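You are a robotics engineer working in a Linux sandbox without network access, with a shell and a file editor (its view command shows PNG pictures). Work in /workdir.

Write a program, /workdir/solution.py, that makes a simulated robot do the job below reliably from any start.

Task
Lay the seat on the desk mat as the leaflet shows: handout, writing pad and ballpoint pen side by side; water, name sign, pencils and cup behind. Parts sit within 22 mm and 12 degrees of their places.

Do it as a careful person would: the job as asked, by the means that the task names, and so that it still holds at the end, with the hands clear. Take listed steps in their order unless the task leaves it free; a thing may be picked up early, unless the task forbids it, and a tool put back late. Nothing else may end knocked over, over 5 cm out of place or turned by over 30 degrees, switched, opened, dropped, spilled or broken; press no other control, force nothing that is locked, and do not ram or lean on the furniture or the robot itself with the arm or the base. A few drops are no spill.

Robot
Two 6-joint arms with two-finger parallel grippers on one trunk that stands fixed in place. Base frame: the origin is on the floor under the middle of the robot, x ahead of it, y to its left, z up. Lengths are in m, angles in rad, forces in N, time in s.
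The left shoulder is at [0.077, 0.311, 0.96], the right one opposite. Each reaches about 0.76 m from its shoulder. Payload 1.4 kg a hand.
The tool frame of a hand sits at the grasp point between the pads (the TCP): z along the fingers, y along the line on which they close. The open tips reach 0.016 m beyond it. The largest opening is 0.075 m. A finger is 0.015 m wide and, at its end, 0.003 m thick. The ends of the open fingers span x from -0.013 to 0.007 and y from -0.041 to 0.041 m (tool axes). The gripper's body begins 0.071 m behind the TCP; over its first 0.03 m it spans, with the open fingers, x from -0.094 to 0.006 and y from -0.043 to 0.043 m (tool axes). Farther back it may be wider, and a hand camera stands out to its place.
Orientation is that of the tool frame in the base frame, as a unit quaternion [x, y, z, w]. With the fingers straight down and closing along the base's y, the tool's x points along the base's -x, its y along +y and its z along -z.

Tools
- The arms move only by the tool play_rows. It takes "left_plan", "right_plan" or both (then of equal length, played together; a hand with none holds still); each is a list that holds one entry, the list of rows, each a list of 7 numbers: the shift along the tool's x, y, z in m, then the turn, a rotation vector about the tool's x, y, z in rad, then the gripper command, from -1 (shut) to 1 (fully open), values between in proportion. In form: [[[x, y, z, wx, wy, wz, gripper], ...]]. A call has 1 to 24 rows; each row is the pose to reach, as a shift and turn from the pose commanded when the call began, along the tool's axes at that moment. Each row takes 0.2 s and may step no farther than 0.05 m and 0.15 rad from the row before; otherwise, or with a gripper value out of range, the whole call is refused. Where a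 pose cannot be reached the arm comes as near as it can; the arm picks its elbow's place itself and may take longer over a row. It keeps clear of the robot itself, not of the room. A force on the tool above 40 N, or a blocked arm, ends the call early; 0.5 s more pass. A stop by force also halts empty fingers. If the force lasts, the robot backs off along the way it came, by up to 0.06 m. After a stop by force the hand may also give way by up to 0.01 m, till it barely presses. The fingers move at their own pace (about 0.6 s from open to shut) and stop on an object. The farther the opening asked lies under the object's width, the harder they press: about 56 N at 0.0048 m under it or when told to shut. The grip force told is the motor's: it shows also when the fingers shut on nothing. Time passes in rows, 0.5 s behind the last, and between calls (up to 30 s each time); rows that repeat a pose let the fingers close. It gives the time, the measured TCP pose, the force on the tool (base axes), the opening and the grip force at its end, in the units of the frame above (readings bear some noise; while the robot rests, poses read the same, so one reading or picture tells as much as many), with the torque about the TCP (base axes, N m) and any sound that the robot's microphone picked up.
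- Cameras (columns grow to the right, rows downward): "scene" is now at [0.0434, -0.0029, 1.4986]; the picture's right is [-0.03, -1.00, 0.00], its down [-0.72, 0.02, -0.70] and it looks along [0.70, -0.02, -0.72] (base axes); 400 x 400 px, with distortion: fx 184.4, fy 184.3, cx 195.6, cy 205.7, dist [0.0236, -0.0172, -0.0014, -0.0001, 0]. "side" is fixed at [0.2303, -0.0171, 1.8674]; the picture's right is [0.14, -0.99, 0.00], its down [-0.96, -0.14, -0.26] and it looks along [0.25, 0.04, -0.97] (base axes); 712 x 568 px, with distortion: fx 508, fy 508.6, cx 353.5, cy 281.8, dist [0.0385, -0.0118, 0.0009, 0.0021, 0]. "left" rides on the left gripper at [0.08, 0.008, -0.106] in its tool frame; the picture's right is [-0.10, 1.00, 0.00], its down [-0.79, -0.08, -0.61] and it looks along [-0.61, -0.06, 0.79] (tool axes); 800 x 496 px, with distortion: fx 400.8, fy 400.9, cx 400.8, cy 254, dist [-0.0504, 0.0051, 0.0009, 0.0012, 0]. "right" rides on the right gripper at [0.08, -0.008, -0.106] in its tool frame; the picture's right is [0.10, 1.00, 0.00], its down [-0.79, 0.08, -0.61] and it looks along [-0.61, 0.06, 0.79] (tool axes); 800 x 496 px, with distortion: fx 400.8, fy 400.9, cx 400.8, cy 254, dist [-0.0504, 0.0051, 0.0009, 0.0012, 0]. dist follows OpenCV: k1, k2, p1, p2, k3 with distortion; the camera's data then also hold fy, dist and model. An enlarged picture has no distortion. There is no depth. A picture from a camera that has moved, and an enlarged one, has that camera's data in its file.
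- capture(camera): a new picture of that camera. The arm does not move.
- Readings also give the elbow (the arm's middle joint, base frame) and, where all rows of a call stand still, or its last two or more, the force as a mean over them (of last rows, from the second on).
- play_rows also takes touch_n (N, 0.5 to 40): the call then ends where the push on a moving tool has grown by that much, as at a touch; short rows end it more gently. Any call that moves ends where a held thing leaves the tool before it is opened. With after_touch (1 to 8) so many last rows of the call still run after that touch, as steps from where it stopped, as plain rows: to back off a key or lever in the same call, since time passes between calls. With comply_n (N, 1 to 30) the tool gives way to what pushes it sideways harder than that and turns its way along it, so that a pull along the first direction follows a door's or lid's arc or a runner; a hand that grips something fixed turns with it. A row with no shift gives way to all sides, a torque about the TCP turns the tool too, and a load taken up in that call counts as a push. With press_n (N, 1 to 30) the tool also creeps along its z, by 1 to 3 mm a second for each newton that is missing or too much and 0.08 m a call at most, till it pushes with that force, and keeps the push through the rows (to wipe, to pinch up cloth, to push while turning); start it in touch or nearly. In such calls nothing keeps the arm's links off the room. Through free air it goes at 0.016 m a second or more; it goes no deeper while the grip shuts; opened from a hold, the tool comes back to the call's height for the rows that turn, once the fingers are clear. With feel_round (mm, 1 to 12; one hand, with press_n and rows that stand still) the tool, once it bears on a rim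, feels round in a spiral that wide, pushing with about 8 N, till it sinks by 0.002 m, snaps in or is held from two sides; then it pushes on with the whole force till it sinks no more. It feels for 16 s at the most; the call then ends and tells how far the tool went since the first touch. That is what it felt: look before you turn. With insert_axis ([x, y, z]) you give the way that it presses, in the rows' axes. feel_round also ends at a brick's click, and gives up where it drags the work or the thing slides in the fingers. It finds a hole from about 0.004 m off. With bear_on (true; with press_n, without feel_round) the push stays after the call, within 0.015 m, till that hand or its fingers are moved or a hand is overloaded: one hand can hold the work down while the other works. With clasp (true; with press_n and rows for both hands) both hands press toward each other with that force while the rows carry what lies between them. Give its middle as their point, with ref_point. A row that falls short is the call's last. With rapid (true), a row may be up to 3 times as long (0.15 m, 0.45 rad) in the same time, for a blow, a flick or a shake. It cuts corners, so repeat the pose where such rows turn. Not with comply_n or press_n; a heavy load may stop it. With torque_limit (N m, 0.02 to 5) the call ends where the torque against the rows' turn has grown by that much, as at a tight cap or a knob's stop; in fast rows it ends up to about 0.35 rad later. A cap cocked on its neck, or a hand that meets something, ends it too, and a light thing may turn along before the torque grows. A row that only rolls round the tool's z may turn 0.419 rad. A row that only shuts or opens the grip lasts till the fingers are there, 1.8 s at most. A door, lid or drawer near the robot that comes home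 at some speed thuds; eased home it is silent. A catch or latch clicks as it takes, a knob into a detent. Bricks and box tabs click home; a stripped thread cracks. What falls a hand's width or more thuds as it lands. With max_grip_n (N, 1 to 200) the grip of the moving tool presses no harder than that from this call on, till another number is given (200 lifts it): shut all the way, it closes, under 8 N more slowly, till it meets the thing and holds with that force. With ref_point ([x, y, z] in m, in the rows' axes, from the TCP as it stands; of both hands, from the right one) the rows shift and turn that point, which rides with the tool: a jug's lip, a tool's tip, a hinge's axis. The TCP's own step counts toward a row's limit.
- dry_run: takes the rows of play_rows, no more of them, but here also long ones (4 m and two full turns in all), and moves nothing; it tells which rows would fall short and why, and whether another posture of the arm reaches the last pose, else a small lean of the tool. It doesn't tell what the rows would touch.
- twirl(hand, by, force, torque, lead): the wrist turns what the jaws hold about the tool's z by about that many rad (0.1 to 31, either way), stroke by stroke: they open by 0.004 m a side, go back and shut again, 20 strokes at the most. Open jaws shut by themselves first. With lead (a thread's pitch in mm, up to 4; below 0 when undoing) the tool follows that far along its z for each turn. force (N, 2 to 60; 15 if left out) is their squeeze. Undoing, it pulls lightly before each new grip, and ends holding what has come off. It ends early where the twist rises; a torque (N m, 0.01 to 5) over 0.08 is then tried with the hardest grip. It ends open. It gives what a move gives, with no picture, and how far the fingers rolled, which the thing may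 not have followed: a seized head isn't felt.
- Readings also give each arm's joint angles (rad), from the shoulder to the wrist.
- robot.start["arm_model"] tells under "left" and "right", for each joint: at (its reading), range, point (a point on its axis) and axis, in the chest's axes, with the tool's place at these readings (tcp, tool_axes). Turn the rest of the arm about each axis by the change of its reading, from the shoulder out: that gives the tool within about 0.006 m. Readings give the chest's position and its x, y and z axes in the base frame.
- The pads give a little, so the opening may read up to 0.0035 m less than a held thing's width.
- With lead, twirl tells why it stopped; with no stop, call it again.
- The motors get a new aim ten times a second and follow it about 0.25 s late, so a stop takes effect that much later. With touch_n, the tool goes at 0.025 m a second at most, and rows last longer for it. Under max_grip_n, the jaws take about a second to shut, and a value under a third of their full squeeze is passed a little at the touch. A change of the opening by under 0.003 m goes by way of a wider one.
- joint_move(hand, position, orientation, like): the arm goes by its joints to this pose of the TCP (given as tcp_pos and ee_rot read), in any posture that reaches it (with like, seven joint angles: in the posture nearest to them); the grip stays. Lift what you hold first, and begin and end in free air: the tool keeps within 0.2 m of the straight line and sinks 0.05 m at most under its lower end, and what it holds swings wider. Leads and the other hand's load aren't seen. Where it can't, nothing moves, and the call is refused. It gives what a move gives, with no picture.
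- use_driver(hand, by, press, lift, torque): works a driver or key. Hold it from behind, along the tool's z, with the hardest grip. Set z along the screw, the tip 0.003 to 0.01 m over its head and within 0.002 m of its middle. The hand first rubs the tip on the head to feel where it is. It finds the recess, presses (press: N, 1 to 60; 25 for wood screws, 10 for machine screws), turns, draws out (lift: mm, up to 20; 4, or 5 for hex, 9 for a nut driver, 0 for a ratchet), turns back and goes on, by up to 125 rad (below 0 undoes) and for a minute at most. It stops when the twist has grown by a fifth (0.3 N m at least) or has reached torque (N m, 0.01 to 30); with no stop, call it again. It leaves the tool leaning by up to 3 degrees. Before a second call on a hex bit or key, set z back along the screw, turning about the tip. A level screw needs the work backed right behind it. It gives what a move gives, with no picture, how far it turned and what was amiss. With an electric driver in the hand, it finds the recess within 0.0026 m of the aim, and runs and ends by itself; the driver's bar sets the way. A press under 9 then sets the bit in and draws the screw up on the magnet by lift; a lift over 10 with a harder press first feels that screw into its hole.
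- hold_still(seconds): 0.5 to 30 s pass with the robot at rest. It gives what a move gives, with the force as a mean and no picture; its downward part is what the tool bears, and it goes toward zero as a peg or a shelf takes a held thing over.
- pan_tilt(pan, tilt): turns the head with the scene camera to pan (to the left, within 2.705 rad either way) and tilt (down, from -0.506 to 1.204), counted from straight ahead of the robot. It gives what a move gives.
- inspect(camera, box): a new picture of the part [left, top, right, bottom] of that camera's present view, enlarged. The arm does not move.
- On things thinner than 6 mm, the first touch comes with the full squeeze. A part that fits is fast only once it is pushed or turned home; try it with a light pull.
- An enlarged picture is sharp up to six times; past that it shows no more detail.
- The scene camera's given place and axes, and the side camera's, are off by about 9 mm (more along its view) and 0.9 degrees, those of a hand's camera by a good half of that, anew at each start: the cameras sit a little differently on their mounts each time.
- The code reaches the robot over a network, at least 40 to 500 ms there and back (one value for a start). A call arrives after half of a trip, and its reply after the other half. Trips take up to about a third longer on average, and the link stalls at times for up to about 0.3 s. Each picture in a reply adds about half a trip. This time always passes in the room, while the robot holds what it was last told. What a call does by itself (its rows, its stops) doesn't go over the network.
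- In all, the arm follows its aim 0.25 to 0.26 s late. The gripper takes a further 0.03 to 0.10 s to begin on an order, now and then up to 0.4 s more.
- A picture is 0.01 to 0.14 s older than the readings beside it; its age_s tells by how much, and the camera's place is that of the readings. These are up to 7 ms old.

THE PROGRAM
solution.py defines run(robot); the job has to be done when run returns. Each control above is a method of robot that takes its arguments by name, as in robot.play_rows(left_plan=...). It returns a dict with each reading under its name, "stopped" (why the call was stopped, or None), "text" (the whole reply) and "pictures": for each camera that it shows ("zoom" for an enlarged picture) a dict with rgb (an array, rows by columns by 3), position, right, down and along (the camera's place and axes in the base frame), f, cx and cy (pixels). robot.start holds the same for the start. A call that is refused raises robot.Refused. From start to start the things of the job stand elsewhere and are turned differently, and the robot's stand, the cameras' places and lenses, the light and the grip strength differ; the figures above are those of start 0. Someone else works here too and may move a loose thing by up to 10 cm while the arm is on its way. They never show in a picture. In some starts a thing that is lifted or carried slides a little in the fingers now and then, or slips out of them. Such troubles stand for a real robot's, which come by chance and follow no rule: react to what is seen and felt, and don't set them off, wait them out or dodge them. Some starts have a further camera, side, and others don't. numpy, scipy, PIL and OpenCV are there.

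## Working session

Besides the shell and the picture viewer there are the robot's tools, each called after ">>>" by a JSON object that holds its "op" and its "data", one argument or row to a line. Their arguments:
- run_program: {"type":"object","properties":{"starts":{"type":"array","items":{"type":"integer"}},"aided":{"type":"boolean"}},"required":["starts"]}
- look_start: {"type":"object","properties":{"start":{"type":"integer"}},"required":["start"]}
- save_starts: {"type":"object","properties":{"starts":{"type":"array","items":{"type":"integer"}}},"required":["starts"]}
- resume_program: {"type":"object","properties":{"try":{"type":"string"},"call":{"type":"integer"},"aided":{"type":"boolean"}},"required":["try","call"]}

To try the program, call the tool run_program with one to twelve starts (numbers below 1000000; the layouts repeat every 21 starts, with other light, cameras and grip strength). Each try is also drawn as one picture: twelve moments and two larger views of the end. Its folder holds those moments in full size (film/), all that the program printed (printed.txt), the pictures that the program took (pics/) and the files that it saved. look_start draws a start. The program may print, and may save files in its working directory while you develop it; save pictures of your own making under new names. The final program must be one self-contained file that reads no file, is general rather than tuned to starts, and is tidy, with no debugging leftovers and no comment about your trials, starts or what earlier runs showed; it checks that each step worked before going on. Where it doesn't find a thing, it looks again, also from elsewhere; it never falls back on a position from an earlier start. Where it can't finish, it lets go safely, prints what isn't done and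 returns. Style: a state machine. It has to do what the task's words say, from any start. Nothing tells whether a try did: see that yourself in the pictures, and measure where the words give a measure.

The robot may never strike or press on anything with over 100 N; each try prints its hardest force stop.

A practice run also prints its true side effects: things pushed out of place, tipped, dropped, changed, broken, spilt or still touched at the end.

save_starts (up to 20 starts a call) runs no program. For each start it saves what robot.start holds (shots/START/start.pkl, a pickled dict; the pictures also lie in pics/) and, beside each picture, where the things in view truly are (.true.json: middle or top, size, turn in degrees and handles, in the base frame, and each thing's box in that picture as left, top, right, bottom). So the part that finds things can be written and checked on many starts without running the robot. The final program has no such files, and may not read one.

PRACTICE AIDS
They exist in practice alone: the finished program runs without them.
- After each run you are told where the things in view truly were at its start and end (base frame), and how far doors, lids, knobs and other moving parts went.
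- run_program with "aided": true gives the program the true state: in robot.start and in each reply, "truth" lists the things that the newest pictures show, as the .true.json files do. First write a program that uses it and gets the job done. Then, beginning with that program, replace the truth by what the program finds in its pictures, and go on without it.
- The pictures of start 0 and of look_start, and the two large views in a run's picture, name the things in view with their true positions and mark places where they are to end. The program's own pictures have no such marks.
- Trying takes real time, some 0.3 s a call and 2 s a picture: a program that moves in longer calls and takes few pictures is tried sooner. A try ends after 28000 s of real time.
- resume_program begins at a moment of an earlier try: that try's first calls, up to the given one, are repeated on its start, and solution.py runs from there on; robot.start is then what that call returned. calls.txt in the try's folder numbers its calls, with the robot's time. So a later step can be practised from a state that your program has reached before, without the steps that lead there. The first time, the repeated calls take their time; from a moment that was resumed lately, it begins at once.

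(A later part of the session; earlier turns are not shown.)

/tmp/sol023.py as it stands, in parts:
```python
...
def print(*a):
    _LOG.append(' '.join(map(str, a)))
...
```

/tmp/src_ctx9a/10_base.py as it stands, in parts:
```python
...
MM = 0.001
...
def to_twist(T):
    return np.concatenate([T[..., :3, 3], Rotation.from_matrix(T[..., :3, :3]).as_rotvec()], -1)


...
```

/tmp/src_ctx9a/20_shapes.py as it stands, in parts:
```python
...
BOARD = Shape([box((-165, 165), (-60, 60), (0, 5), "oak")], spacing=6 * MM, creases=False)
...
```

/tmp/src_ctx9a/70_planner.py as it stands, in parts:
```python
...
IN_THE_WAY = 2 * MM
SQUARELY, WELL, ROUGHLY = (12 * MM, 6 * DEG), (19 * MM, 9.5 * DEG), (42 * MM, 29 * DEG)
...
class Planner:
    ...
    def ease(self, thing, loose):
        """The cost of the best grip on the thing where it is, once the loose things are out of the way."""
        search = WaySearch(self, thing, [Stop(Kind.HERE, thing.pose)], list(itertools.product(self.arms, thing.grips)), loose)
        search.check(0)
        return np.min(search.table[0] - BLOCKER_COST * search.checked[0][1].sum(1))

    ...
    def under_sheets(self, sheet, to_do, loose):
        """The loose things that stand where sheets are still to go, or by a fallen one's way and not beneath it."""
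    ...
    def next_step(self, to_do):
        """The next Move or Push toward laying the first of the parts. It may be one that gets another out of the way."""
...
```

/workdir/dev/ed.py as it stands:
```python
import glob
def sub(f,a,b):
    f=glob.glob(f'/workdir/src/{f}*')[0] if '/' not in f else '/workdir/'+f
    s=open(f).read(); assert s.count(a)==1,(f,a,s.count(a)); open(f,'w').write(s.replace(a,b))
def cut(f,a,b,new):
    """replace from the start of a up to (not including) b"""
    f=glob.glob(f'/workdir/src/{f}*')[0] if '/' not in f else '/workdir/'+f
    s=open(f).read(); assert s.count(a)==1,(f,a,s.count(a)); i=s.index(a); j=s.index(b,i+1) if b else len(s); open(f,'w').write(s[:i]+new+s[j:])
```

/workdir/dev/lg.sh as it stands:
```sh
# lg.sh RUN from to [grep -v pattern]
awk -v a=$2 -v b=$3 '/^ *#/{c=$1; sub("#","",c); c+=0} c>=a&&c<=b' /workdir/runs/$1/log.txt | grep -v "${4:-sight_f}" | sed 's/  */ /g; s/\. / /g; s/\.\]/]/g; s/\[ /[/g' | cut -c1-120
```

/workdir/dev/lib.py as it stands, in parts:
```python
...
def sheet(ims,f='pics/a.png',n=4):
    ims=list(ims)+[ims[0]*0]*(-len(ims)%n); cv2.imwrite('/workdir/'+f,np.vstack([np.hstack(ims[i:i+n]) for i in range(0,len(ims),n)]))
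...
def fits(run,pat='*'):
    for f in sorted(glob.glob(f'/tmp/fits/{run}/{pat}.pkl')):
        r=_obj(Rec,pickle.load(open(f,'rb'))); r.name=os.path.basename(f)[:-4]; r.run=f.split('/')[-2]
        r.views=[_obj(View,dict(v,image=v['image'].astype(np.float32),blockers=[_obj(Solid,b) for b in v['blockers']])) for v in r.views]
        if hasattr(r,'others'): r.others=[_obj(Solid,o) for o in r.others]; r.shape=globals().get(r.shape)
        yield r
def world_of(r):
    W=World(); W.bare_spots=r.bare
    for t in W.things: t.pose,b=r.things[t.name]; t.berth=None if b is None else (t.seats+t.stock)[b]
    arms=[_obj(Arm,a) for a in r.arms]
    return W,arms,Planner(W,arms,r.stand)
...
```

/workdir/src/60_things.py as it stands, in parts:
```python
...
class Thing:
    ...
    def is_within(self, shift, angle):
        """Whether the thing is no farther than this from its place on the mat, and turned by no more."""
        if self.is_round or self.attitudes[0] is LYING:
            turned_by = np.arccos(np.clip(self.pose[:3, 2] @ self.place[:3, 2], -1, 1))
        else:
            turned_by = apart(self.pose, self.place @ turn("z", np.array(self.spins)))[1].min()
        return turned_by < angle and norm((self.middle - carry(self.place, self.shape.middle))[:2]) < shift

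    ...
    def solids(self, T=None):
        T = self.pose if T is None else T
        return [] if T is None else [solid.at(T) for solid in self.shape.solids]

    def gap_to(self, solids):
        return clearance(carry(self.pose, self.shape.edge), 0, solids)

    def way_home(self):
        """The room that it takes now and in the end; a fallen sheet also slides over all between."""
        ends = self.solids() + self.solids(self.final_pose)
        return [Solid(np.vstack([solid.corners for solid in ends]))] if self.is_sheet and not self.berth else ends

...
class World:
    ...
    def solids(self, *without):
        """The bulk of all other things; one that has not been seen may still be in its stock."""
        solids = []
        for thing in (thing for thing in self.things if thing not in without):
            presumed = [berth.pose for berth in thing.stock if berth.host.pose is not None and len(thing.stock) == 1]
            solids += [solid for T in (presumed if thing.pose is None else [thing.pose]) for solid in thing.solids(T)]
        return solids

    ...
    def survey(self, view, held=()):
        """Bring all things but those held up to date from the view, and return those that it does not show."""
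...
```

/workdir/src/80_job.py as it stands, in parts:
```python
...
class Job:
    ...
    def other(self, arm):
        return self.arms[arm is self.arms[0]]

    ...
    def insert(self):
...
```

View /workdir/pics/a.png

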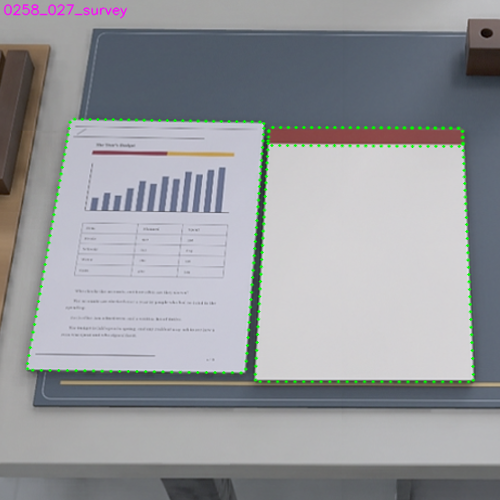

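```bash
cd /workdir && sed -n 1,15p src/70_planner.py; sed -n 68,84p src/70_planner.py; sed -n 120,166p src/70_planner.py; sed -n 243,416p src/70_planner.py
```

```text
# ---------------------------------------------------------------- planning

TABLE = box((-215, 700), (-1200, 440), (-60, 0))
# The arms keep out of the room behind the mat, where the leaflet leans, off the rest of the table, and beyond its end.
KEEP_OUT = [Solid(np.array([(x, y, z) for y in (-130, 340) for x, z in ((208, 0), (290, 300), (600, 0), (600, 300))]) * MM),
            box((330, 700), (-1200, -130), (0, 130)), box((60, 700), (-1200, -660), (0, 30)),
            box((20, 600), (490, 900), (-300, 230))]
ROBOT_BODY = [box((-200, 145), (-400, 400), (700, 895)), box((-60, 78), (-58, 58), (895, 1600))]
FINGER_COUNT = 2 * len(FINGER_BALLS)
LAY_ANGLE, SHED_ANGLE = 25 * DEG, 42 * DEG
MOVE_COST, BLOCKER_COST = 4.0, 7.0
IN_THE_WAY = 2 * MM
SQUARELY, WELL, ROUGHLY = (12 * MM, 6 * DEG), (19 * MM, 9.5 * DEG), (42 * MM, 29 * DEG)




@dataclass(eq=False)
class Push:
    """One arm shifts a thing with its fingertips; start and end are poses of the tool."""
    thing: Thing
    arm: Arm
    opening: float
    start: np.ndarray
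    end: np.ndarray
    blockers: list

    def room_needed(self):
        return self.thing.way_home() + hand_room(self.start, self.end)


@contextmanager
def reach_cost(q):
    room = joint_room(q)
    return np.where(room > 0.03, 20 * np.maximum(0.33 - room, 0) ** 2 + 0.1 * norm(q[..., 4:] - REST[4:]), np.inf)


def closeness_cost(gap, wanted=0.014):
    return np.where(gap > 0.5 * MM, 2.5 * np.maximum(1 - gap / wanted, 0) ** 2, np.inf)


def gaps_to(things, arm, tools, opening):
    """For each pose of the tool, how near the arm comes to each of the things."""
    centres, radii = arm.balls(arm.solve_roughly(tools), hand_balls(opening))
    return np.array([clearance(centres, radii, thing.solids()) for thing in things]).reshape(-1, len(tools)).T


def blocking_cost(gaps):
    return np.where(gaps < IN_THE_WAY, BLOCKER_COST, closeness_cost(gaps)).sum(1)


class Planner:
    """Chooses grips, stops and routes that the arms can reach without touching anything."""

    def __init__(self, world, arms, stand):
        self.world, self.arms, self.stand = world, arms, stand
        self.room = [TABLE, *MAT.solids, *KEEP_OUT, *(solid.at(stand) for solid in ROBOT_BODY)]
        self.random = np.random.default_rng(0)

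    def obstacles(self, arm, *without):
        return self.room + self.world.solids(*without) + [s for a in self.arms if a is not arm for s in a.solids()]

    def pose_costs(self, arm, tools, opening, solids):
        """What it costs to have the tool at each pose; fingers may come as near to the floor as they like."""
        q = arm.solve_roughly(tools)
        cost = reach_cost(q)
        live = np.isfinite(cost)
        centres, radii = arm.balls(q[live], hand_balls(opening))
        is_finger = np.zeros(len(radii))
        is_finger[-FINGER_COUNT - len(PALM_BALLS):-len(PALM_BALLS)] = 1
        floors = [solid for solid in solids if solid.high[2] < FLOOR_TOP]
        if live.any():
            gap = np.minimum(clearance(centres, radii, [solid for solid in solids if solid not in floors]),
                             clearance(centres, radii - 0.02 * is_finger, floors))
            cost[live] += closeness_cost(np.where(clearance(centres, radii, floors) > -0.8 * MM, gap, 0))
        return cost

    # ---- where a thing may go

    # ---- what to do next

    def plan(self, thing, loose, earlier=(), keep_clear=(), hands=None, in_hand=False):
        """The first move on the best way to the thing's place, or None. With keep_clear, that move sets it aside."""
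        stops = [Stop(Kind.HERE, thing.pose, berth=thing.berth)]
        stops += [] if keep_clear and thing.seats else self.places(thing, loose)
        hands = hands or list(itertools.product(self.arms, thing.grips))
        if not keep_clear:
            cost, move = WaySearch(self, thing, stops, hands, loose, in_hand).best()
            if move and cost - BLOCKER_COST * len(move.blockers) - min(stop.cost for stop in stops[1:]) < 2.4 * MOVE_COST:
                return move
        stops += self.meeting_points(thing) + self.free_spots(thing, earlier, keep_clear)
        if thing.seats and thing.berth not in thing.stock:
            stops += self.berth_stops(Kind.ASIDE, thing, thing.stock)
        move = WaySearch(self, thing, stops, hands, loose, in_hand, bool(keep_clear)).best()[1]
        return move and replace(move, keep_clear=keep_clear)

    def ease(self, thing, loose):
        """The cost of the best grip on the thing where it is, once the loose things are out of the way."""
        search = WaySearch(self, thing, [Stop(Kind.HERE, thing.pose)], list(itertools.product(self.arms, thing.grips)), loose)
        search.check(0)
        return np.min(search.table[0] - BLOCKER_COST * search.checked[0][1].sum(1))

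    def shut_in(self, move, loose):
        """The loose things that a hand can take now, but hardly once the move is made."""
        thing = move.thing
        if isinstance(move, Push) or move.end.kind is Kind.ASIDE or thing.is_sheet:
            return []
        others = [other for other in loose if other is not thing]
        near = [other for other in others if norm(other.middle - thing.final_pose[:3, 3]) < 0.25]
        before = [self.ease(other, others) for other in near]
        with supposing(thing, thing.final_pose):
            after = [self.ease(other, others) for other in near]
        return [other for other, now, then in zip(near, before, after) if then > max(now + 1.5, 2.5)]

    def under_sheets(self, sheet, to_do, loose):
        """The loose things that stand where sheets are still to go, or by a fallen one's way and not beneath it."""
        places = [solid for part in to_do if part.is_sheet for solid in part.solids(part.place)]
        under = [other for other in loose if other.gap_to(places) < 4 * MM]
        if sheet.berth:
            return under
        return [other for other in loose
                if (other in under or other.gap_to(sheet.way_home()) < 15 * MM) and np.isfinite(self.ease(other, loose))]

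    def next_step(self, to_do):
        """The next Move or Push toward laying the first of the parts. It may be one that gets another out of the way."""
        thing, keep_clear, parts = to_do[0], [], self.world.parts
        loose = [part for part in to_do if part.pose is not None and not part.berth and not part.is_sheet]
        while True:
            step, room = None, thing.way_home()
            loose = [part for part in loose if part is not thing]
            blockers = self.under_sheets(thing, to_do, loose) if thing.is_sheet else self.world.riders(thing)
            if thing.shape is FOOT and blockers and thing.is_within(*ROUGHLY):
                step = self.squaring_push(thing, loose)
                if not step and thing.is_within(*WELL):
                    return None
            elif not blockers:
                earlier = [part for part in parts[:parts.index(thing)] if part in to_do]
                step = self.plan(thing, loose, earlier, keep_clear) or self.way_round(thing, loose)
                if not step:
                    return None
            if step:
                blockers, room = step.blockers or self.shut_in(step, loose), step.room_needed()
            if not blockers or (step and step.thing is not thing):
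                return step
            thing, keep_clear = blockers[0], keep_clear + room

    def way_round(self, thing, loose):
        """What may help a thing for which there is no move: pushing it, or setting the plate's foot anew."""
        if thing.is_sheet and not thing.berth:
            return self.sliding_push(thing, loose)
        if np.isinf(self.ease(thing, loose)):
            return self.turning_push(thing, loose)
        if thing.shape is PLATE and thing.berth in thing.stock:
            return self.next_step([thing.seats[0].host, thing, *loose])
        return None

    def best_push(self, thing, loose, opening, choices):
        """The cheapest of the pushes (start, end, cost) that an arm can make, or None."""
        if not choices:
            return None
        starts, ends, costs = map(np.array, zip(*choices))
        stations = [raised(starts, 0.04), starts, (starts + ends) / 2, ends]
        table, blocked = [], []
        for arm in self.arms:
            before, after = self.obstacles(arm, *loose), self.obstacles(arm, thing, *self.world.riders(thing), *loose)
            cost = [self.pose_costs(arm, tools, opening, solids) for tools, solids in zip(stations, (before, before, after, after))]
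            gaps = np.min([gaps_to(loose, arm, tools, opening) for tools in stations], 0)
            table.append(costs + np.max(cost, 0) + blocking_cost(gaps))
            blocked.append(gaps < IN_THE_WAY)
        side, k = np.unravel_index(np.argmin(table), np.shape(table))
        if np.isinf(table[side][k]):
            return None
        return Push(thing, self.arms[side], opening, starts[k], ends[k], list(itertools.compress(loose, blocked[side][k])))

    def squaring_push(self, foot, loose):
        """Both open fingertips push the foot, with the plate in it, forward and square."""
        slack = 0.045 * abs(np.tan(yaw_of(foot.pose) - yaw_of(foot.place)))
        face = foot.pose[:3, 3] * [1, 1, 0] - [FOOT.corners[:, 1].max(), 0, 0]
        way, aside, _ = (foot.place - foot.pose)[:3, 3]
        way = np.clip(1.5 * slack, way, way + 7 * MM)
        if way + slack < 5 * MM:
            return None
        aside = np.clip(aside, -0.35 * abs(way), 0.35 * abs(way))
        choices = []
        for low, tilt, short in itertools.product((3, 5.5, 8), range(38, 57, 2), (0, 3, 6)):
            tool = pose(face) @ grip(-10, MAT_TOP + low, 0, tilt)
            choices.append((pose((-slack - 5 * MM, 0, 0)) @ tool, pose((way - short * MM, aside, 0)) @ tool, low / 4 + short / 3))
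        return self.best_push(foot, loose, WIDEST, choices)

    def turning_push(self, thing, loose):
        """Shut fingers sweep round the near end of a long thing that lies too far and too crosswise for any grip."""
        if thing.shape not in (FOOT, BLOCK, PEN, PENCIL) or thing.berth:
            return None
        size = np.ptp(thing.shape.corners, axis=0)
        corners = carry(thing.pose, thing.shape.corners)
        choices = []
        for half_turn, skew in itertools.product(HALF_TURNS, np.r_[-60:-15:5, 20:65:5] * DEG):
            side, frame = np.sign(skew), turn("z", yaw_of(thing.pose, size.argmax()) + half_turn + skew)
            corner = corners[np.argmax(side * corners @ frame[:3, 1])] * [1, 1, 0]
            chord = carry(frame @ turn("z", -skew / 2), (0, -side * (0.012 + 0.6 * size.max() * abs(skew)), 0))
            floor = self.world.heights(corner + np.outer([-0.3, 0, 0.5, 1], chord)).max()
            for lean, tilt in itertools.product((0, 8, 16), range(20, 61, 4)):
                start = (pose(corner + floor * UP) @ frame @ at(0, 10 * side, 0)
                         @ leaning(np.eye(4), size.min() * UP, side * lean * DEG) @ grip(2, 1.5 + size.min() / MM / 6, 0, tilt))
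                choices.append((start, pose(chord) @ start, 4 * abs(abs(skew) - 35 * DEG) + lean / 16))
        return self.best_push(thing, loose, 0.0, choices)

    def sliding_push(self, sheet, loose):
        """Shut fingers on its edge slide a sheet that lies flat, and so cannot be taken, toward its place."""
        count, step, half = 1500, 5 * MM, sheet.shape.corners.max(0) * [1, 1, 0]
        sides = turn("z", self.random.integers(4, size=count) * np.pi / 2)
        inward, along = sides[:, :3, 0], sides[:, :3, 1]
        contacts = half * (along * self.random.uniform(-0.8, 0.8, (count, 1)) - inward)
        ways = unit((sheet.pose @ sides @ turn("z", self.random.uniform(-0.6, 0.6, count)))[:, :3, 0] * [1, 1, 0])
        T, holds, poses, misses = np.tile(sheet.pose, (count, 1, 1)), True, [], []
        for _ in range(24):
            levers, normals = (np.einsum("nij,nj->ni", T[:, :3, :3], vectors) for vectors in (contacts, inward))
            spins = np.cross(levers, ways) / (0.29 * half @ half + norm(levers)[:, None] ** 2)
            drifts = ways - np.cross(spins, levers)
            holds &= np.sum(unit(drifts) * normals, 1) > np.cos(0.4)
            T = pose(step * drifts) @ T @ turn("z", step * spins[:, 2])
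            poses.append(T)
            misses.append(np.where(holds, norm(carry(T, sheet.shape.corners) - carry(sheet.place, sheet.shape.corners)).mean(1), np.inf))
        others = [solid for solid in self.world.solids(sheet) + KEEP_OUT if clearance(carry(sheet.pose, sheet.shape.edge), 0, [solid]) > 0]
        choices = []
        for k in np.argsort(np.min(misses, 0))[np.r_[:30, 30:400:10]]:
            steps, contact = np.argmin(np.array(misses)[:, k]), carry(sheet.pose, contacts[k])
            path = contact * [1, 1, 0] + np.outer(np.linspace(-12 * MM, (steps + 0.5) * step, 8), ways[k])
            floors = self.world.heights(path, sheet)
            lowest = max(floors.max(), self.world.heights(sheet.middle[None], sheet)[0]) / MM + 3 * (floors.max() > floors[0])
            lows = np.unique(np.maximum(lowest, contact[2] / MM - np.array([50, 12, 6, 1])))
            if path[0, 0] > TABLE.low[0] + 0.02 and clearance(carry(poses[steps][k], sheet.shape.edge), 0, others) > 0:
                for low, heading, tilt in itertools.product(lows, range(-90, 91, 30), (0, 20, 40)):
                    tool = grip(0, low, heading, tilt)
                    choices.append((pose(path[0]) @ tool, pose(path[-1]) @ tool,
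                                    misses[steps][k] / 0.008 + np.ptp(floors) / 0.002 + tilt / 40 + (low - lowest) / 10))
        return self.best_push(sheet, loose, 0.0, choices)

    # ---- where to look from

    def viewpoints(self, arm, target, distances, lowest, off_centre):
        """Joint angles in free air from which the hand's camera looks at the target, and the camera's places."""
        count = 4000
        tools = (pose(target) @ turn("z", self.random.uniform(-2.2, 2.2, count))
                 @ turn("y", np.pi - self.random.uniform(0.1, 1.15, count))
                 @ pose(-np.outer(self.random.uniform(*distances, count), UP)) @ turn("z", self.random.uniform(-0.8, 0.8, count))
                 @ turn("y", np.arccos(arm.mount[2, 2]) - off_centre) @ pose(-arm.mount[:3, 3]))
        q = arm.solve_roughly(tools)
        q = q[(joint_room(q) > 0.12) & (q[:, 1] > -0.6)]
        centres, radii = arm.balls(q, hand_balls(WIDEST))
        q = q[(clearance(centres, radii, self.obstacles(arm), 0.05) > 0.04) & ((centres[..., 2] - radii).min(1) > lowest)]
        return q, carry(arm.tool_at(q), arm.mount[:3, 3])
```

```bash
cd /workdir && python - <<'P'
import sys; sys.path.insert(0,'dev')
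from ed import *
cut('70','    def under_sheets(self','    def next_step','''    def under_sheets(self, sheet, to_do, loose):
        """The loose things that stand where sheets are still to go, or by a fallen one's way and not beneath it."""
        sheets = [part for part in to_do if part.is_sheet]
        places = [solid for part in sheets for solid in part.solids(part.place)]
        under = [other for other in loose if other.gap_to(places) < 4 * MM]
        if sheet.berth:
            return under
        beside = [other for other in loose
                  if (other in under or other.gap_to(sheet.way_home()) < 15 * MM) and np.isfinite(self.ease(other, loose))]
        return beside + [later for later in sheets[sheets.index(sheet) + 1:]
                         if later.pose is not None and not later.berth and later.gap_to(sheet.way_home()) < IN_THE_WAY]

''')
P
cat > dev/v9.py <<'P'
from lib import *
run=sys.argv[1]
for c in sys.argv[2:]:
  for r in fits('*'+run,c+'*survey'):
    W,arms,P=world_of(r); v=r.views[0]; W.survey(v)
    print(c,[(to_twist(h.pose)*[1e3,1e3,1e3,57,57,57]).round(0) for h in W.parts[:2]+W.supports[:1]], BOARD.corners.min(0),BOARD.corners.max(0), W.supports[0].solids()[0].high)
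    todo=[p for p in W.parts if not (p.is_sheet and not p.berth and p.is_within(*WELL))]
    for k in range(3):
      s=P.next_step(todo)
      print(type(s).__name__,s.thing.name, *( (s.start[:3,3]*1e3,s.end[:3,3]*1e3) if isinstance(s,Push) else ()))
P
python dev/v9.py 237 0258 0445; grep -n "^BOARD\|^MAT\|^HANDOUT\|^PAD\|^PEN \|^PEN=" -A3 src/20_shapes.py
```

```text
0258 [array([-35., 142.,   3.,   0.,   0.,  -1.]), array([-42., -12.,   3.,   0.,   0.,   0.]), array([-19., 302.,  -0.,  -0.,   0.,   0.])] [-0.17 -0.06  0.  ] [0.17 0.06 0.01] [0.15 0.36 0.01]
Push pad [-47.51  73.74  23.  ] [-44.33  14.33  23.  ]
Push pad [-46.46  73.71  23.  ] [-40.62  14.5   23.  ]
Push pad [-46.5   73.75  23.  ] [-43.33  14.33  23.  ]
0445 [array([-37., 137.,   3.,   0.,   0.,   0.]), array([-38., -60.,   3.,   0.,   0.,   2.]), array([-19., 302.,  -0.,  -0.,   0.,   0.])] [-0.17 -0.06  0.  ] [0.17 0.06 0.01] [0.15 0.36 0.01]
Push handout [-28.85 222.71  22.  ] [-31.58 188.32  22.  ]
Push handout [-23.01 222.68  22.  ] [-27.42 188.46  22.  ]
Push handout [-30.61 222.7   22.  ] [-33.47 188.32  22.  ]
70:MAT = Shape([box((-165, 165), (-210, 210), (0, 3), "mat")], spacing=6 * MM, creases=False, contrast=0.6)
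71:BOARD = Shape([box((-165, 165), (-60, 60), (0, 5), "oak")], spacing=6 * MM, creases=False)
72:BOARD.solids = BOARD.skins + [box((x - 5, x + 5), (27, 55), (5, 17)) for x in (35, 125)]
73-SORTER_SLOTS = {"handout": 80, "pad": 35, "plate": -10}
74-SORTER_HOLES = [(-92, -70), (-56, -70)]
75-SORTER = Shape([box((-110, 110), (-100, 100), (0, 8), "oak"), box((-106, -42), (-82, -58), (8, 43), "oak")],
--
78:HANDOUT = Shape([box((-105, 105), (-74, 74), (0, 4), "white")], spacing=6 * MM, creases=False)
79:PAD = Shape([box((-105, 105), (-74, 74), (0, 5.8), "white"), box((88, 105), (-74, 74), (5.8, 6), "wine")],
80-            [box((-105, 105), (-74, 74), (0, 6))], spacing=6 * MM, creases=False, key="wine")
81:PEN = Shape([turned([(3, 0), (3, 7)], "any", 16), turned([(5.3, 7), (5.3, 90)], "white", 16),
82-             turned([(5.8, 90), (5.8, 123)], "black", 16), turned([(4.6, 123), (0.8, 141)], "any", 16)],
83-            [turned([(5.5, 0), (5.5, 125), (1, 141)], sides=8)], spacing=3 * MM, creases=False, key="black")
84-FOOT = Shape([box((-60, 60), y, (0, 22), "walnut") for y in ((-18, -2.5), (2.5, 18))],
```

```bash
cd /workdir && sh dev/lg.sh 034_start235 250 520 'fit_freely\|lag\|withdraw\|look' | head -60; cat dev/raw.py; ls /tmp/fits/034_start235 | head -50 | tr '\n' ' '; cat dev/debug.py
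```

```text
 #250 sight_fingertips None 100/94/100 0 -1 7 0 0 0
 agree 5 of 5 [5.7 8.6 16.4 7.9 16.6 -25 ]
CALIBRATE: the left hand's pictures of the mat do not agree
#262 t391 recover 
#267 t402 calibrate 
 agree 14 of 14 [3.5 16.1 17 1.6 19.8 -25.5]
#297 t463 calibrate 
 #305 sight_fingertips None 100/94/100 0 2 7 0 0 0
 agree 8 of 8 [-0.4 19.7 -22.3 48.7 20 -45 ]
#337 t514 choose unseen:name plate
#337 t514 search name plate
#341 t528 pick handout right h-3t3>h-0t65 PLACE [-65 -256 82]>[-40 119 34]
 #345 sight HANDOUT 95/92/47 -3 2 0 0 0 0
 #345 sight HANDOUT 95/92/47 -3 3 0 0 0 0
#350 t542 carry gap 3.4
 #352 fit_held HANDOUT 100/88/93 1 0 -3 0 0 0
#352 t547 lay 
#369 t565 choose off [1 1 -0] False
#369 t565 pick pad right h-3t10>h-0t65 PLACE [-68 -304 82]>[-40 -55 34]
 #372 sight PAD 85/93/48 -2 2 0 0 0 0
 #372 sight PAD 82/93/46 -2 -3 -5 0 0 0
#377 t583 carry gap 6.0
 #379 fit_held PAD 85/93/96 1 0 0 0 0 0
#379 t587 lay 
#396 t603 choose off [2 -1 -0] False
#396 t603 pick pen left h1t5>h-30t5 ASIDE [18 343 20]>[-88 125 13]
 #400 sight PEN 98/87/100 2 -3 0 0 0 0
 #400 sight PEN 98/87/100 2 -3 0 0 0 0
#405 t623 carry gap 10.0
 #408 fit_held PEN 97/75/64 1 0 -1 0 1 0
#408 t627 set_down 
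#423 t637 choose off [1 -4 -0] False
#423 t637 pick pen right h-28t0>h-0t0 PLACE [-89 119 13]>[-111 -175 9]
 #426 sight PEN 77/92/100 1 0 0 0 0 0
 #426 sight PEN 84/93/100 1 0 2 0 0 0
#431 t655 carry gap 10.6
 #434 fit_held PEN 93/75/67 1 0 -1 0 4 0
#434 t659 set_down 
#449 t668 choose off [1 8 0] False
#449 t668 pick cup holder left h-55t30>h-0t30 ASIDE [146 53 3]>[27 -30 9]
 #453 sight HOLDER 82/87/100 0 0 0 0 0 0
 #453 sight HOLDER 81/87/100 0 0 -2 0 0 0
#458 t702 carry gap 66.1
 #461 fit_held HOLDER 94/81/93 1 0 -1 0 -1 0
#461 t706 set_down 
#476 t718 choose off [2 -2 -0] False
#476 t718 pick sign foot left h-11t30>h-90t30 PLACE [52 400 -0]>[120 55 3]
 #480 sight FOOT 97/85/100 3 -2 -1 -1 1 0
 #480 sight FOOT 95/85/100 3 0 -5 0 0 0
#485 t747 carry gap 35.8
 #488 fit_held FOOT 98/50/92 -1 0 -2 0 0 0
#488 t752 set_down 
#503 t764 choose off [2 2 -0] False
#503 t764 pick name plate right h-3t30>h90t30 PLACE [-70 -343 8]>[122 57 11]
 #506 sight PLATE 88/71/46 -3 2 0 0 0 0
 #506 sight PLATE 85/72/46 -3 -1 10 0 0 0
#511 t784 carry gap 2.3
#512 t790 insert 
 #516 sight FOOT 97/92/44 -2 1 0 0 0 0
 #516 sight FOOT 98/90/44 -2 3 -2 0 0 0
"""raw pictures by call number: raw.py run n1 n2 ..."""
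import sys,glob,os,cv2,numpy as np
d='/workdir/runs/'+sys.argv[1]
fs=[f for f in sorted(glob.glob(d+'/pics/*.png'),key=lambda f:int(os.path.basename(f).split('_')[0])) if not os.path.basename(f).startswith('000')]
calls=[int(l.split()[0]) for l in open(d+'/calls.txt') if l.split()[-1] in('capture','inspect')]
W=int(os.environ.get('W',500)); H=W*5//8; ims=[]
for n in map(int,sys.argv[2:]):
    k=max(i for i,c in enumerate(calls) if c<=n); im=cv2.imread(fs[k]); s=min(W/im.shape[1],H/im.shape[0]); im=cv2.resize(im,None,fx=s,fy=s,interpolation=cv2.INTER_AREA)[:H,:W]
    o=np.zeros((H,W,3),'u1'); o[:im.shape[0],:im.shape[1]]=((im/255)**.75*255).astype('u1'); cv2.putText(o,f'{calls[k]} {os.path.basename(fs[k])}',(3,14),0,.5,(255,0,255),1); ims.append(o)
n=min(1500//W,len(ims)); ims+=[ims[0]*0]*(-len(ims)%n); cv2.imwrite('/workdir/pics/a.png',np.vstack([np.hstack(ims[i:i+n]) for i in range(0,len(ims),n)]))
0022_001_survey.pkl 0250_002_sight_fingertips_None.pkl 0305_003_sight_fingertips_None.pkl 0337_004_survey.pkl 0345_005_sight_HANDOUT.pkl 0345_006_sight_HANDOUT.pkl 0352_007_fit_held_HANDOUT.pkl 0369_008_survey.pkl 0372_009_sight_PAD.pkl 0372_010_sight_PAD.pkl 0379_011_fit_held_PAD.pkl 0396_012_survey.pkl 0396_013_fit_freely_PAD.pkl 0396_014_fit_freely_PAD.pkl 0396_015_fit_freely_PAD.pkl 0396_016_fit_freely_PAD.pkl 0400_017_sight_PEN.pkl 0400_018_sight_PEN.pkl 0408_019_fit_held_PEN.pkl 0423_020_survey.pkl 0423_021_fit_freely_PAD.pkl 0423_022_fit_freely_PAD.pkl 0423_023_fit_freely_PAD.pkl 0423_024_fit_freely_PAD.pkl 0426_025_sight_PEN.pkl 0426_026_sight_PEN.pkl 0434_027_fit_held_PEN.pkl 0449_028_survey.pkl 0449_029_fit_freely_PAD.pkl 0449_030_fit_freely_PAD.pkl 0449_031_fit_freely_PAD.pkl 0449_032_fit_freely_PAD.pkl 0453_033_sight_HOLDER.pkl 0453_034_sight_HOLDER.pkl 0461_035_fit_held_HOLDER.pkl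 0476_036_survey.pkl 0476_037_fit_freely_PAD.pkl 0476_038_fit_freely_PAD.pkl 0476_039_fit_freely_PAD.pkl 0476_040_fit_freely_PAD.pkl 0480_041_sight_FOOT.pkl 0480_042_sight_FOOT.pkl 0488_043_fit_held_FOOT.pkl 0503_044_survey.pkl 0503_045_fit_freely_PAD.pkl 0503_046_fit_freely_PAD.pkl 0503_047_fit_freely_PAD.pkl 0503_048_fit_freely_PAD.pkl 0506_049_sight_PLATE.pkl 0506_050_sight_PLATE.pkl # ---- development only
import pickle as _pickle, time as _time, traceback as _tb
np.set_printoptions(suppress=True, linewidth=200, precision=1)
class _Recorder:
    def __init__(s, robot):
        s.r, s.Refused, s.start, s.log, s.t = robot, robot.Refused, robot.start, [], 0
        s.keep('start', {}, robot.start)
    def keep(s, name, kw, reply):
        if isinstance(reply, dict):
            s.t = reply.get('time', s.t)
            reply = dict(reply, pictures={k: {a: b for a, b in p.items() if a != 'rgb'} for k, p in reply.get('pictures', {}).items()})
        s.log.append((name, kw, reply))
    def __getattr__(s, name):
        def call(**kw):
            try: reply = getattr(s.r, name)(**kw)
            except s.Refused as e:
                s.keep(name, kw, str(e)); raise
            s.keep(name, kw, reply); return reply
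        return call
_R = [None]
_LOG = []
import builtins as _b
def print(*a):
    _LOG.append(' '.join(map(str, a)))
def _mm(T): return (to_twist(T) * [1e3, 1e3, 1e3, 57.3, 57.3, 57.3]).round(1)
def _desc(T): return f'h{np.degrees(np.arctan2(-T[0,1],T[1,1])):.0f}t{np.degrees(np.arccos(-T[2,2])):.0f}'
def _wrap(state):
    name = state.name.lower(); f = getattr(Job, name)
    def g(self):
        m = self.step; x = ''
        if name == 'push': x = f'{m.thing.name} {m.arm.name} {_desc(m.start)} {(m.start[:3,3]*1e3).round()}>{(m.end[:3,3]*1e3).round()} from {_mm(m.thing.pose)}'
        if name == 'carry': x = f'gap {m.arm.gap*1e3:.1f}'
        if name == 'search': x = ' '.join(t.name for t in self.wanted)
        if name == 'pick': x = f'{m.thing.name} {m.arm.name} {_desc(m.start.pose@m.hold)}>{_desc(m.end.pose@m.hold)} {m.end.kind.name} {(m.start.pose[:3,3]*1e3).round()}>{(m.end.pose[:3,3]*1e3).round()}'
        if name == 'choose':
            x = ' '.join('unseen:' + t.name for t in self.unseen)
            if isinstance(m, Move) and m.thing.pose is not None: x += f' off {((m.thing.middle - carry(tipped_up(m.end.pose, -LAY_ANGLE) if m.thing.is_sheet else m.end.pose, m.thing.shape.middle)) * 1e3).round()} {bool(m.thing.berth)}'
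        if x or name not in ('look', 'choose', 'withdraw'): print(f'#{len(_R[0].log)} t{_R[0].t:.0f} {name} {x}')
        return f(self)
    setattr(Job, name, g)
for _s in State:
    if _s is not State.DONE: _wrap(_s)
_SHAPES = {id(v): k for k, v in list(globals().items()) if isinstance(v, Shape)}
_HOOK = [None]
def _logged(f):
    def _fit(shape, T, views, others, frame, search, sigma):
        fit = f(shape, T, views, others, frame, search, sigma)
        who = _tb.extract_stack(limit=2)[0].name
        who = who.replace('<genexpr>', 'sight')
        if who not in ('fit', 'locate_camera', 'fit_in_hand'):
            print(f'  #{len(_R[0].log)} {who} {_SHAPES.get(id(shape))} {fit.edges*100:.0f}/{fit.colour*100:.0f}/{fit.seen*100:.0f}', *_mm(inv(frame) @ fit.pose @ inv(T) @ frame).round().astype(int))
            if _HOOK[0]: _HOOK[0](who, shape, T, views, others, frame, search, sigma, fit)
        return fit
    return _fit
fit_shape, fit_in_hand = _logged(fit_shape), _logged(fit_in_hand)
_lag = Arm.lag.fget
def _l(self):
    print('   lag', _tb.extract_stack(limit=2)[0].name, *((self.tool - self.tool_at(self.aim))[:3, 3] * 1e3).round(1)); return _lag(self)
Arm.lag = property(_l)
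_update = Calibration.update
def _u(self):
    n = _update(self)
    if _tb.extract_stack(limit=2)[0].name == 'is_sound': print('   agree', n, 'of', len(self.sightings), self.arm.offset * 1e3)
    return n
Calibration.update = _u
def run(robot):
    _R[0] = _Recorder(robot); _R.append(Job(_R[0]))
    try: _R[1].run()
    except Exception: print(_tb.format_exc())
    finally:
        if type(robot).__name__ != 'Replay': 
            _pickle.dump(_R[0].log, open('record.pkl', 'wb')); open('log.txt', 'w').write('\n'.join(_LOG) + '\n')
            _b.print(sum(' recover' in l for l in _LOG), 'setbacks;', _LOG[-1][-200:])
        else: _b.print('\n'.join(_LOG))
```

```bash
cd /workdir && W=375 python dev/raw.py 034_start235 24 28 31 34 37 40 43 46 49 52 250 270; sed -n 140,354p src/30_vision.py
```

```text
    def merit(self):
        """Tells the better of two fits that lie close together."""
        return self.quality - 0.6 * self.spill


def best_twist(outlines, frame, search):
    """The twist, on a grid within +-search, that lays the outlines on the most edges."""
    counts = np.where(search > 0, {1: 81, 2: 41, 3: 21}.get(np.count_nonzero(search), 11), 1)
    twists = grid(*[np.linspace(-half, half, count) for half, count in zip(search, counts)])
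    score = 0
    for outline in outlines:
        slopes = outline.slopes(frame)
        travel = np.abs(slopes) * search
        reach = int(min(travel.sum(1).max(), 150)) + 2
        change, fitting = outline.strength(reach)
        merit = change ** 2 / (change ** 2 + outline.contrast ** 2) * fitting * np.where(outline.rim, 1, 0.5)[:, None]
        blur = 2 * int(np.median(travel.max(1)) / counts.max() + 0.5) + 1
        merit = uniform_filter1d(maximum_filter1d(merit, blur, axis=1), blur + 2, axis=1)
        merit[:, [0, -1]] = 0
        some = np.arange(0, len(merit), len(merit) // 300 + 1)
        offsets = np.clip(np.rint(twists @ slopes[some].T).astype(int) + reach, 0, 2 * reach)
        score = score + merit[some, offsets].mean(1)
    return twists[np.argmax(score - 0.01 * norm(twists / np.maximum(search, 1e-9)) ** 2)]


def surface_match(shape, T, views, others):
    """How well the visible surface has its colours; each colour counts alike unless little of it shows."""
    shown, matched = np.zeros((2, len(COLOURS)))
    for view in views:
        facing = np.sum(unit(carry(inv(T), view.eye) - shape.spot) * shape.spot_normal, 1) - 0.2
        chosen = np.flatnonzero((facing > 0) & (shape.spot_colour > 0))
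        chosen = chosen[view.sees(carry(T, shape.spot[chosen]), [skin.at(T) for skin in shape.skins] + others)]
        colours = shape.spot_colour[chosen]
        match = colour_match(view.sample(view.project(carry(T, shape.spot[chosen]))), colours)
        np.add.at(shown, colours, facing[chosen])
        np.add.at(matched, colours, facing[chosen] * match)
    return float((np.sum(matched / (shown + 5)) + 0.05) / (np.sum(shown / (shown + 5)) + 0.1))


def fit_shape(shape, T, views, others, frame, search, sigma):
    """Fit a shape near pose T to the views' edges.

    search and sigma are twists in the given frame: how far to look, and how far the pose may give afterwards.
    """
    search, sigma = np.asarray(search, float), np.asarray(sigma, float)
    given = np.zeros(6)
    for width in ([None] if search.any() else []) + [2 * MM, 1.2 * MM, 0.7 * MM, 0.5 * MM]:
        outlines = [Outline(shape, T, view, others) for view in views]
        seen = max(len(outline.points) / max(outline.possible, 1) for outline in outlines)
        outlines = [outline for outline in outlines if outline.rim.sum() >= 8]
        if not outlines:
            return Fit(T)
        if width is None:
            step = best_twist(outlines, frame, search)
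        else:
            slopes = np.vstack([outline.slopes(frame) for outline in outlines])
            offset, contrast = np.hstack([outline.nearest_edges(width) for outline in outlines])
            scale = np.hstack([outline.scale for outline in outlines])
            step = np.zeros(6)
            for _ in range(5):
                miss = (offset - slopes @ step) / np.maximum(0.6 * width * scale, 0.6)
                weight = contrast ** 2 / (contrast ** 2 + 0.6 * shape.contrast ** 2) / (1 + miss ** 2) ** 2
                information = slopes.T * weight @ slopes
                step = np.linalg.solve(information + np.diag(sigma ** -2.0),
                                       slopes.T @ (weight * offset) - given / sigma ** 2)
            given += step
        T = rigid(frame @ from_twist(step) @ inv(frame) @ T)
        frame = frame @ from_twist(step)
    on_edge = (np.abs(offset - slopes @ step) < np.maximum(MM * scale, 1.6)) * np.clip(2 * contrast / shape.contrast, 0, 1)
    edges = np.average(on_edge, weights=np.hstack([outline.rim / (outline.rim.sum() + 30) for outline in outlines]))
    spill = np.hstack([0, *(outline.spill() for outline in outlines)]).mean()
    return Fit(T, float(edges), surface_match(shape, T, views, others), seen, spill, information)


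def fit_freely(shape, T, view, others):
    """Fit a large shape that may be raised and tilted: by turns in depth and across the view."""
    for search in [(0, 0, 0.04, 0.15, 0.15, 0), (0.008, 0.008, 0, 0, 0, 0.08)] * 2:
        middle = carry(T, shape.middle)
        frame = pose(middle, Rotation.align_vectors(view.eye - middle, UP)[0].as_matrix())
        fit = fit_shape(shape, T, [view], others, frame, search, np.repeat([0.01, 0.1], 3))
        T = fit.pose
    return fit


def fit_in_hand(shape, T, views, others, tool, search, sigma):
    """Fit a held shape. It may have slid or swung between the fingers, but it takes a clearly better fit to say so."""
    best = fit_shape(shape, T, views, others, tool, np.zeros(6), sigma)
    for swing in (0, -0.35, 0.35, -0.7, 0.7):
        fit = fit_shape(shape, tool @ turn("y", swing) @ inv(tool) @ T, views, others, tool, search, sigma)
        if fit.merit > best.merit + (0.03 if len(views) > 1 else 0.07) and (fit.quality > SURE or not swing):
            best = fit
        if best.quality > FOUND:
            break
    if shape is PENCIL:     # only its end tells where it is along its length
        for slid in best.pose @ pose(np.outer([0, -0.01, 0.01, -0.02, -0.03], UP)):
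            fit = fit_shape(shape, slid, views, others, slid, (0, 0, 0.006, 0, 0, 0), sigma)
            if fit.merit > best.merit + 0.04:
                best = fit
    return best


def likely_poses(shape, attitude, yaws, view, lookalikes, area, count=6):
    """The poses on the table, in this attitude, at which the picture has the shape's edges and colours, and others round it."""
    key = carry(attitude, shape.spot[shape.spot_colour == shape.key].mean(0))
    view, busy = view.without(lookalikes), copy.copy(view)
    busy.image = cv2.morphologyEx(cv2.blur(np.nan_to_num(busy.image), (3, 3)), cv2.MORPH_GRADIENT, np.ones((7, 7), np.uint8))
    step = 12 * MM if shape.radius > 0.1 else 4 * MM
    seeds = grid(*[np.arange(low, high, step) for low, high in zip(*area[:, :2])], [key[2]])
    if len(seeds) * len(yaws) > 50000:
        seeds = seeds[colour_match(view.sample(view.project(seeds)), shape.key) > 0.7]
    seeds = seeds[view.sees(seeds)]
    if not len(seeds):
        return []
    seeds = seeds[::len(seeds) * len(yaws) // 50000 + 1]
    groups = [np.flatnonzero(shape.spot_colour == colour) for colour in set(shape.spot_colour) - {0}]
    groups = [group[::len(group) // 50 + 1] for group in groups]
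    corners, edges = carry(attitude, shape.corners), carry(attitude, shape.edge[::len(shape.edge) // 40 + 1]) - key
    outward = unit(ring(1, 0, 24))
    sides = ConvexHull(corners[:, :2] - key[:2]).equations
    reach = ((7 * MM - sides[:, 2]) / np.maximum(outward[:, :2] @ sides[:, :2].T, 1e-9)).min(1)
    probes = [(carry(attitude, shape.spot[group]) - key, shape.spot_normal[group] @ attitude[:3, :3].T,
               shape.spot_colour[group], 1 / len(groups)) for group in groups]
    probes.append((outward * reach[:, None] - key[2] * UP, unit(outward * corners[:, 2].max() + 0.012 * UP),
                   shape.key, -0.4))
    scores, to_eye = np.zeros((len(yaws), len(seeds))), unit(view.eye - seeds)
    for score, R in zip(scores, turn("z", yaws)):
        for points, normals, colours, weight in probes:
            facing = to_eye @ carry(R, normals).T > 0.2
            match = colour_match(view.sample(view.project(seeds[:, None] + carry(R, points))), colours)
            score += weight * np.sum(match * facing, 1) / np.maximum(facing.sum(1), 1)
        changes = np.nan_to_num(busy.sample(view.project(seeds[:, None] + carry(R, edges)))).max(-1)
        score += 0.3 * np.clip(changes / shape.contrast - 0.4, 0, 1).mean(1)
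    poses = []
    while len(poses) < count and scores.max() > 0.38:
        yaw, seed = np.unravel_index(scores.argmax(), scores.shape)
        poses.append(pose(seeds[seed]) @ turn("z", yaws[yaw]) @ pose(-key) @ attitude)
        scores[np.ix_(np.cos(yaws - yaws[yaw]) > 0.9, norm(seeds - seeds[seed]) < 0.014 + 0.1 * shape.radius)] = 0
    return poses


def turned_to_handle(T, view, others):
    """The holder's pose, turned to where its handle shows. The outline, being mostly round, tells little of that."""
    def blueness(view, points):
        return view.sample(view.project(points)) @ [-1, 0, 1]

    yaws = np.arange(0, 360, 2) * DEG
    points = carry(T @ turn("z", yaws), HANDLE_LINE).reshape(-1, 3)
    body = max(np.median(np.nan_to_num(blueness(view, carry(T, HOLDER.spot)))), 0.3)
    likeness = np.nan_to_num(np.clip(blueness(view.without([HOLDER.skins[0].at(T)]), points) / body - 0.55, -0.15, 0.3))
    score = (likeness * view.sees(points, others)).reshape(len(yaws), -1).sum(1) + 0.1 * np.exp(-8 * np.sin(yaws / 2))
    return T @ turn("z", yaws[uniform_filter1d(score, 3, mode="wrap").argmax()])


def mat_border(offset):
    """Points all round the mat, this far outside its edge."""
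    half = MAT.skins[0].high
    t = np.linspace(-0.95, 0.95, 24)
    sides = [np.c_[np.full(24, s * (half[0] + offset)), t * half[1]] for s in (-1, 1)]
    sides += [np.c_[t * half[0], np.full(24, s * (half[1] + offset))] for s in (-1, 1)]
    return np.c_[np.vstack(sides), np.full(96, half[2])]


def likeliest_mat(view, poses, offset):
    """The one of the poses at which the picture is dark inside the mat's edge and light outside."""
    inside, outside = (view.sample(view.project(carry(poses, mat_border(side * offset)))).mean(-1) for side in (-1, 1))
    return poses[np.argmax(np.nan_to_num(np.clip(outside - inside, -0.2, 0.6)).sum(1))]


def locate_camera(view, others, slack):
    """Correct the view's camera pose, which may be turned by up to slack, on the mat's edges."""
    plain = copy.copy(view)     # without the mat's thin light seam, which would pass for its edge
    opened = cv2.morphologyEx(np.nan_to_num(view.image, nan=9), cv2.MORPH_OPEN, np.ones((5, 5), np.uint8))
    plain.image = opened + 0 * view.image
    guess = np.eye(4)
    if slack > 2 * DEG:
        angles = np.arange(-slack, slack, 1.1 * DEG)
        twists = grid([0], [0], [0], angles, angles, angles)
        guess = likeliest_mat(view, view.camera @ from_twist(twists) @ inv(view.camera), 14 * MM)
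    for search in ([0, 0, 0.012, 0.02, 0.02, 0.02], np.zeros(6)):
        fit = fit_shape(MAT, guess, [plain], others, view.camera, search, [0.008] * 3 + [0.02] * 3)
        guess = fit.pose
    view.camera = inv(fit.pose) @ view.camera
    return fit


def table_colour(picture, camera):
    """The table's red, green and blue round the mat."""
    view = View(picture, camera)
    samples = view.sample(view.project(mat_border(15 * MM)))
    samples = samples[np.isfinite(samples[:, 0])]
    samples = samples[samples.mean(1) >= np.percentile(samples.mean(1), 30)]
    return np.exp(np.median(samples, 0)) * (TABLE_GREY + BLACK_LEVEL) - BLACK_LEVEL


def stated_camera(picture):
    axes = np.stack([picture["right"], picture["down"], picture["along"]], 1)
    return pose(picture["position"], Rotation.from_matrix(axes).as_matrix())


def stitch(tiles):
    """One picture from enlarged pictures of the same camera."""
    focal = tiles[0]["f"]
    boxes = np.array([(np.array([0, 0, *tile["rgb"].shape[1::-1]]) - [tile["cx"], tile["cy"]] * 2) * focal / tile["f"]
                      for tile in tiles])
    corner = boxes[:, :2].min(0)
    width, height = np.ceil(boxes[:, 2:].max(0) - corner).astype(int)
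    whole = np.full((height, width, 3), np.nan, np.float32)
    for tile, place in zip(tiles, boxes):
        scale = focal / tile["f"]
        warp = np.c_[scale * np.eye(2), place[:2] - corner + (scale - 1) / 2]
        part = cv2.warpAffine(tile["rgb"].astype(np.float32), warp, (width, height), borderValue=(np.nan,) * 3)
        np.copyto(whole, part, where=np.isfinite(part))
    return {"rgb": whole, "f": focal, "cx": -corner[0], "cy": -corner[1]}
```

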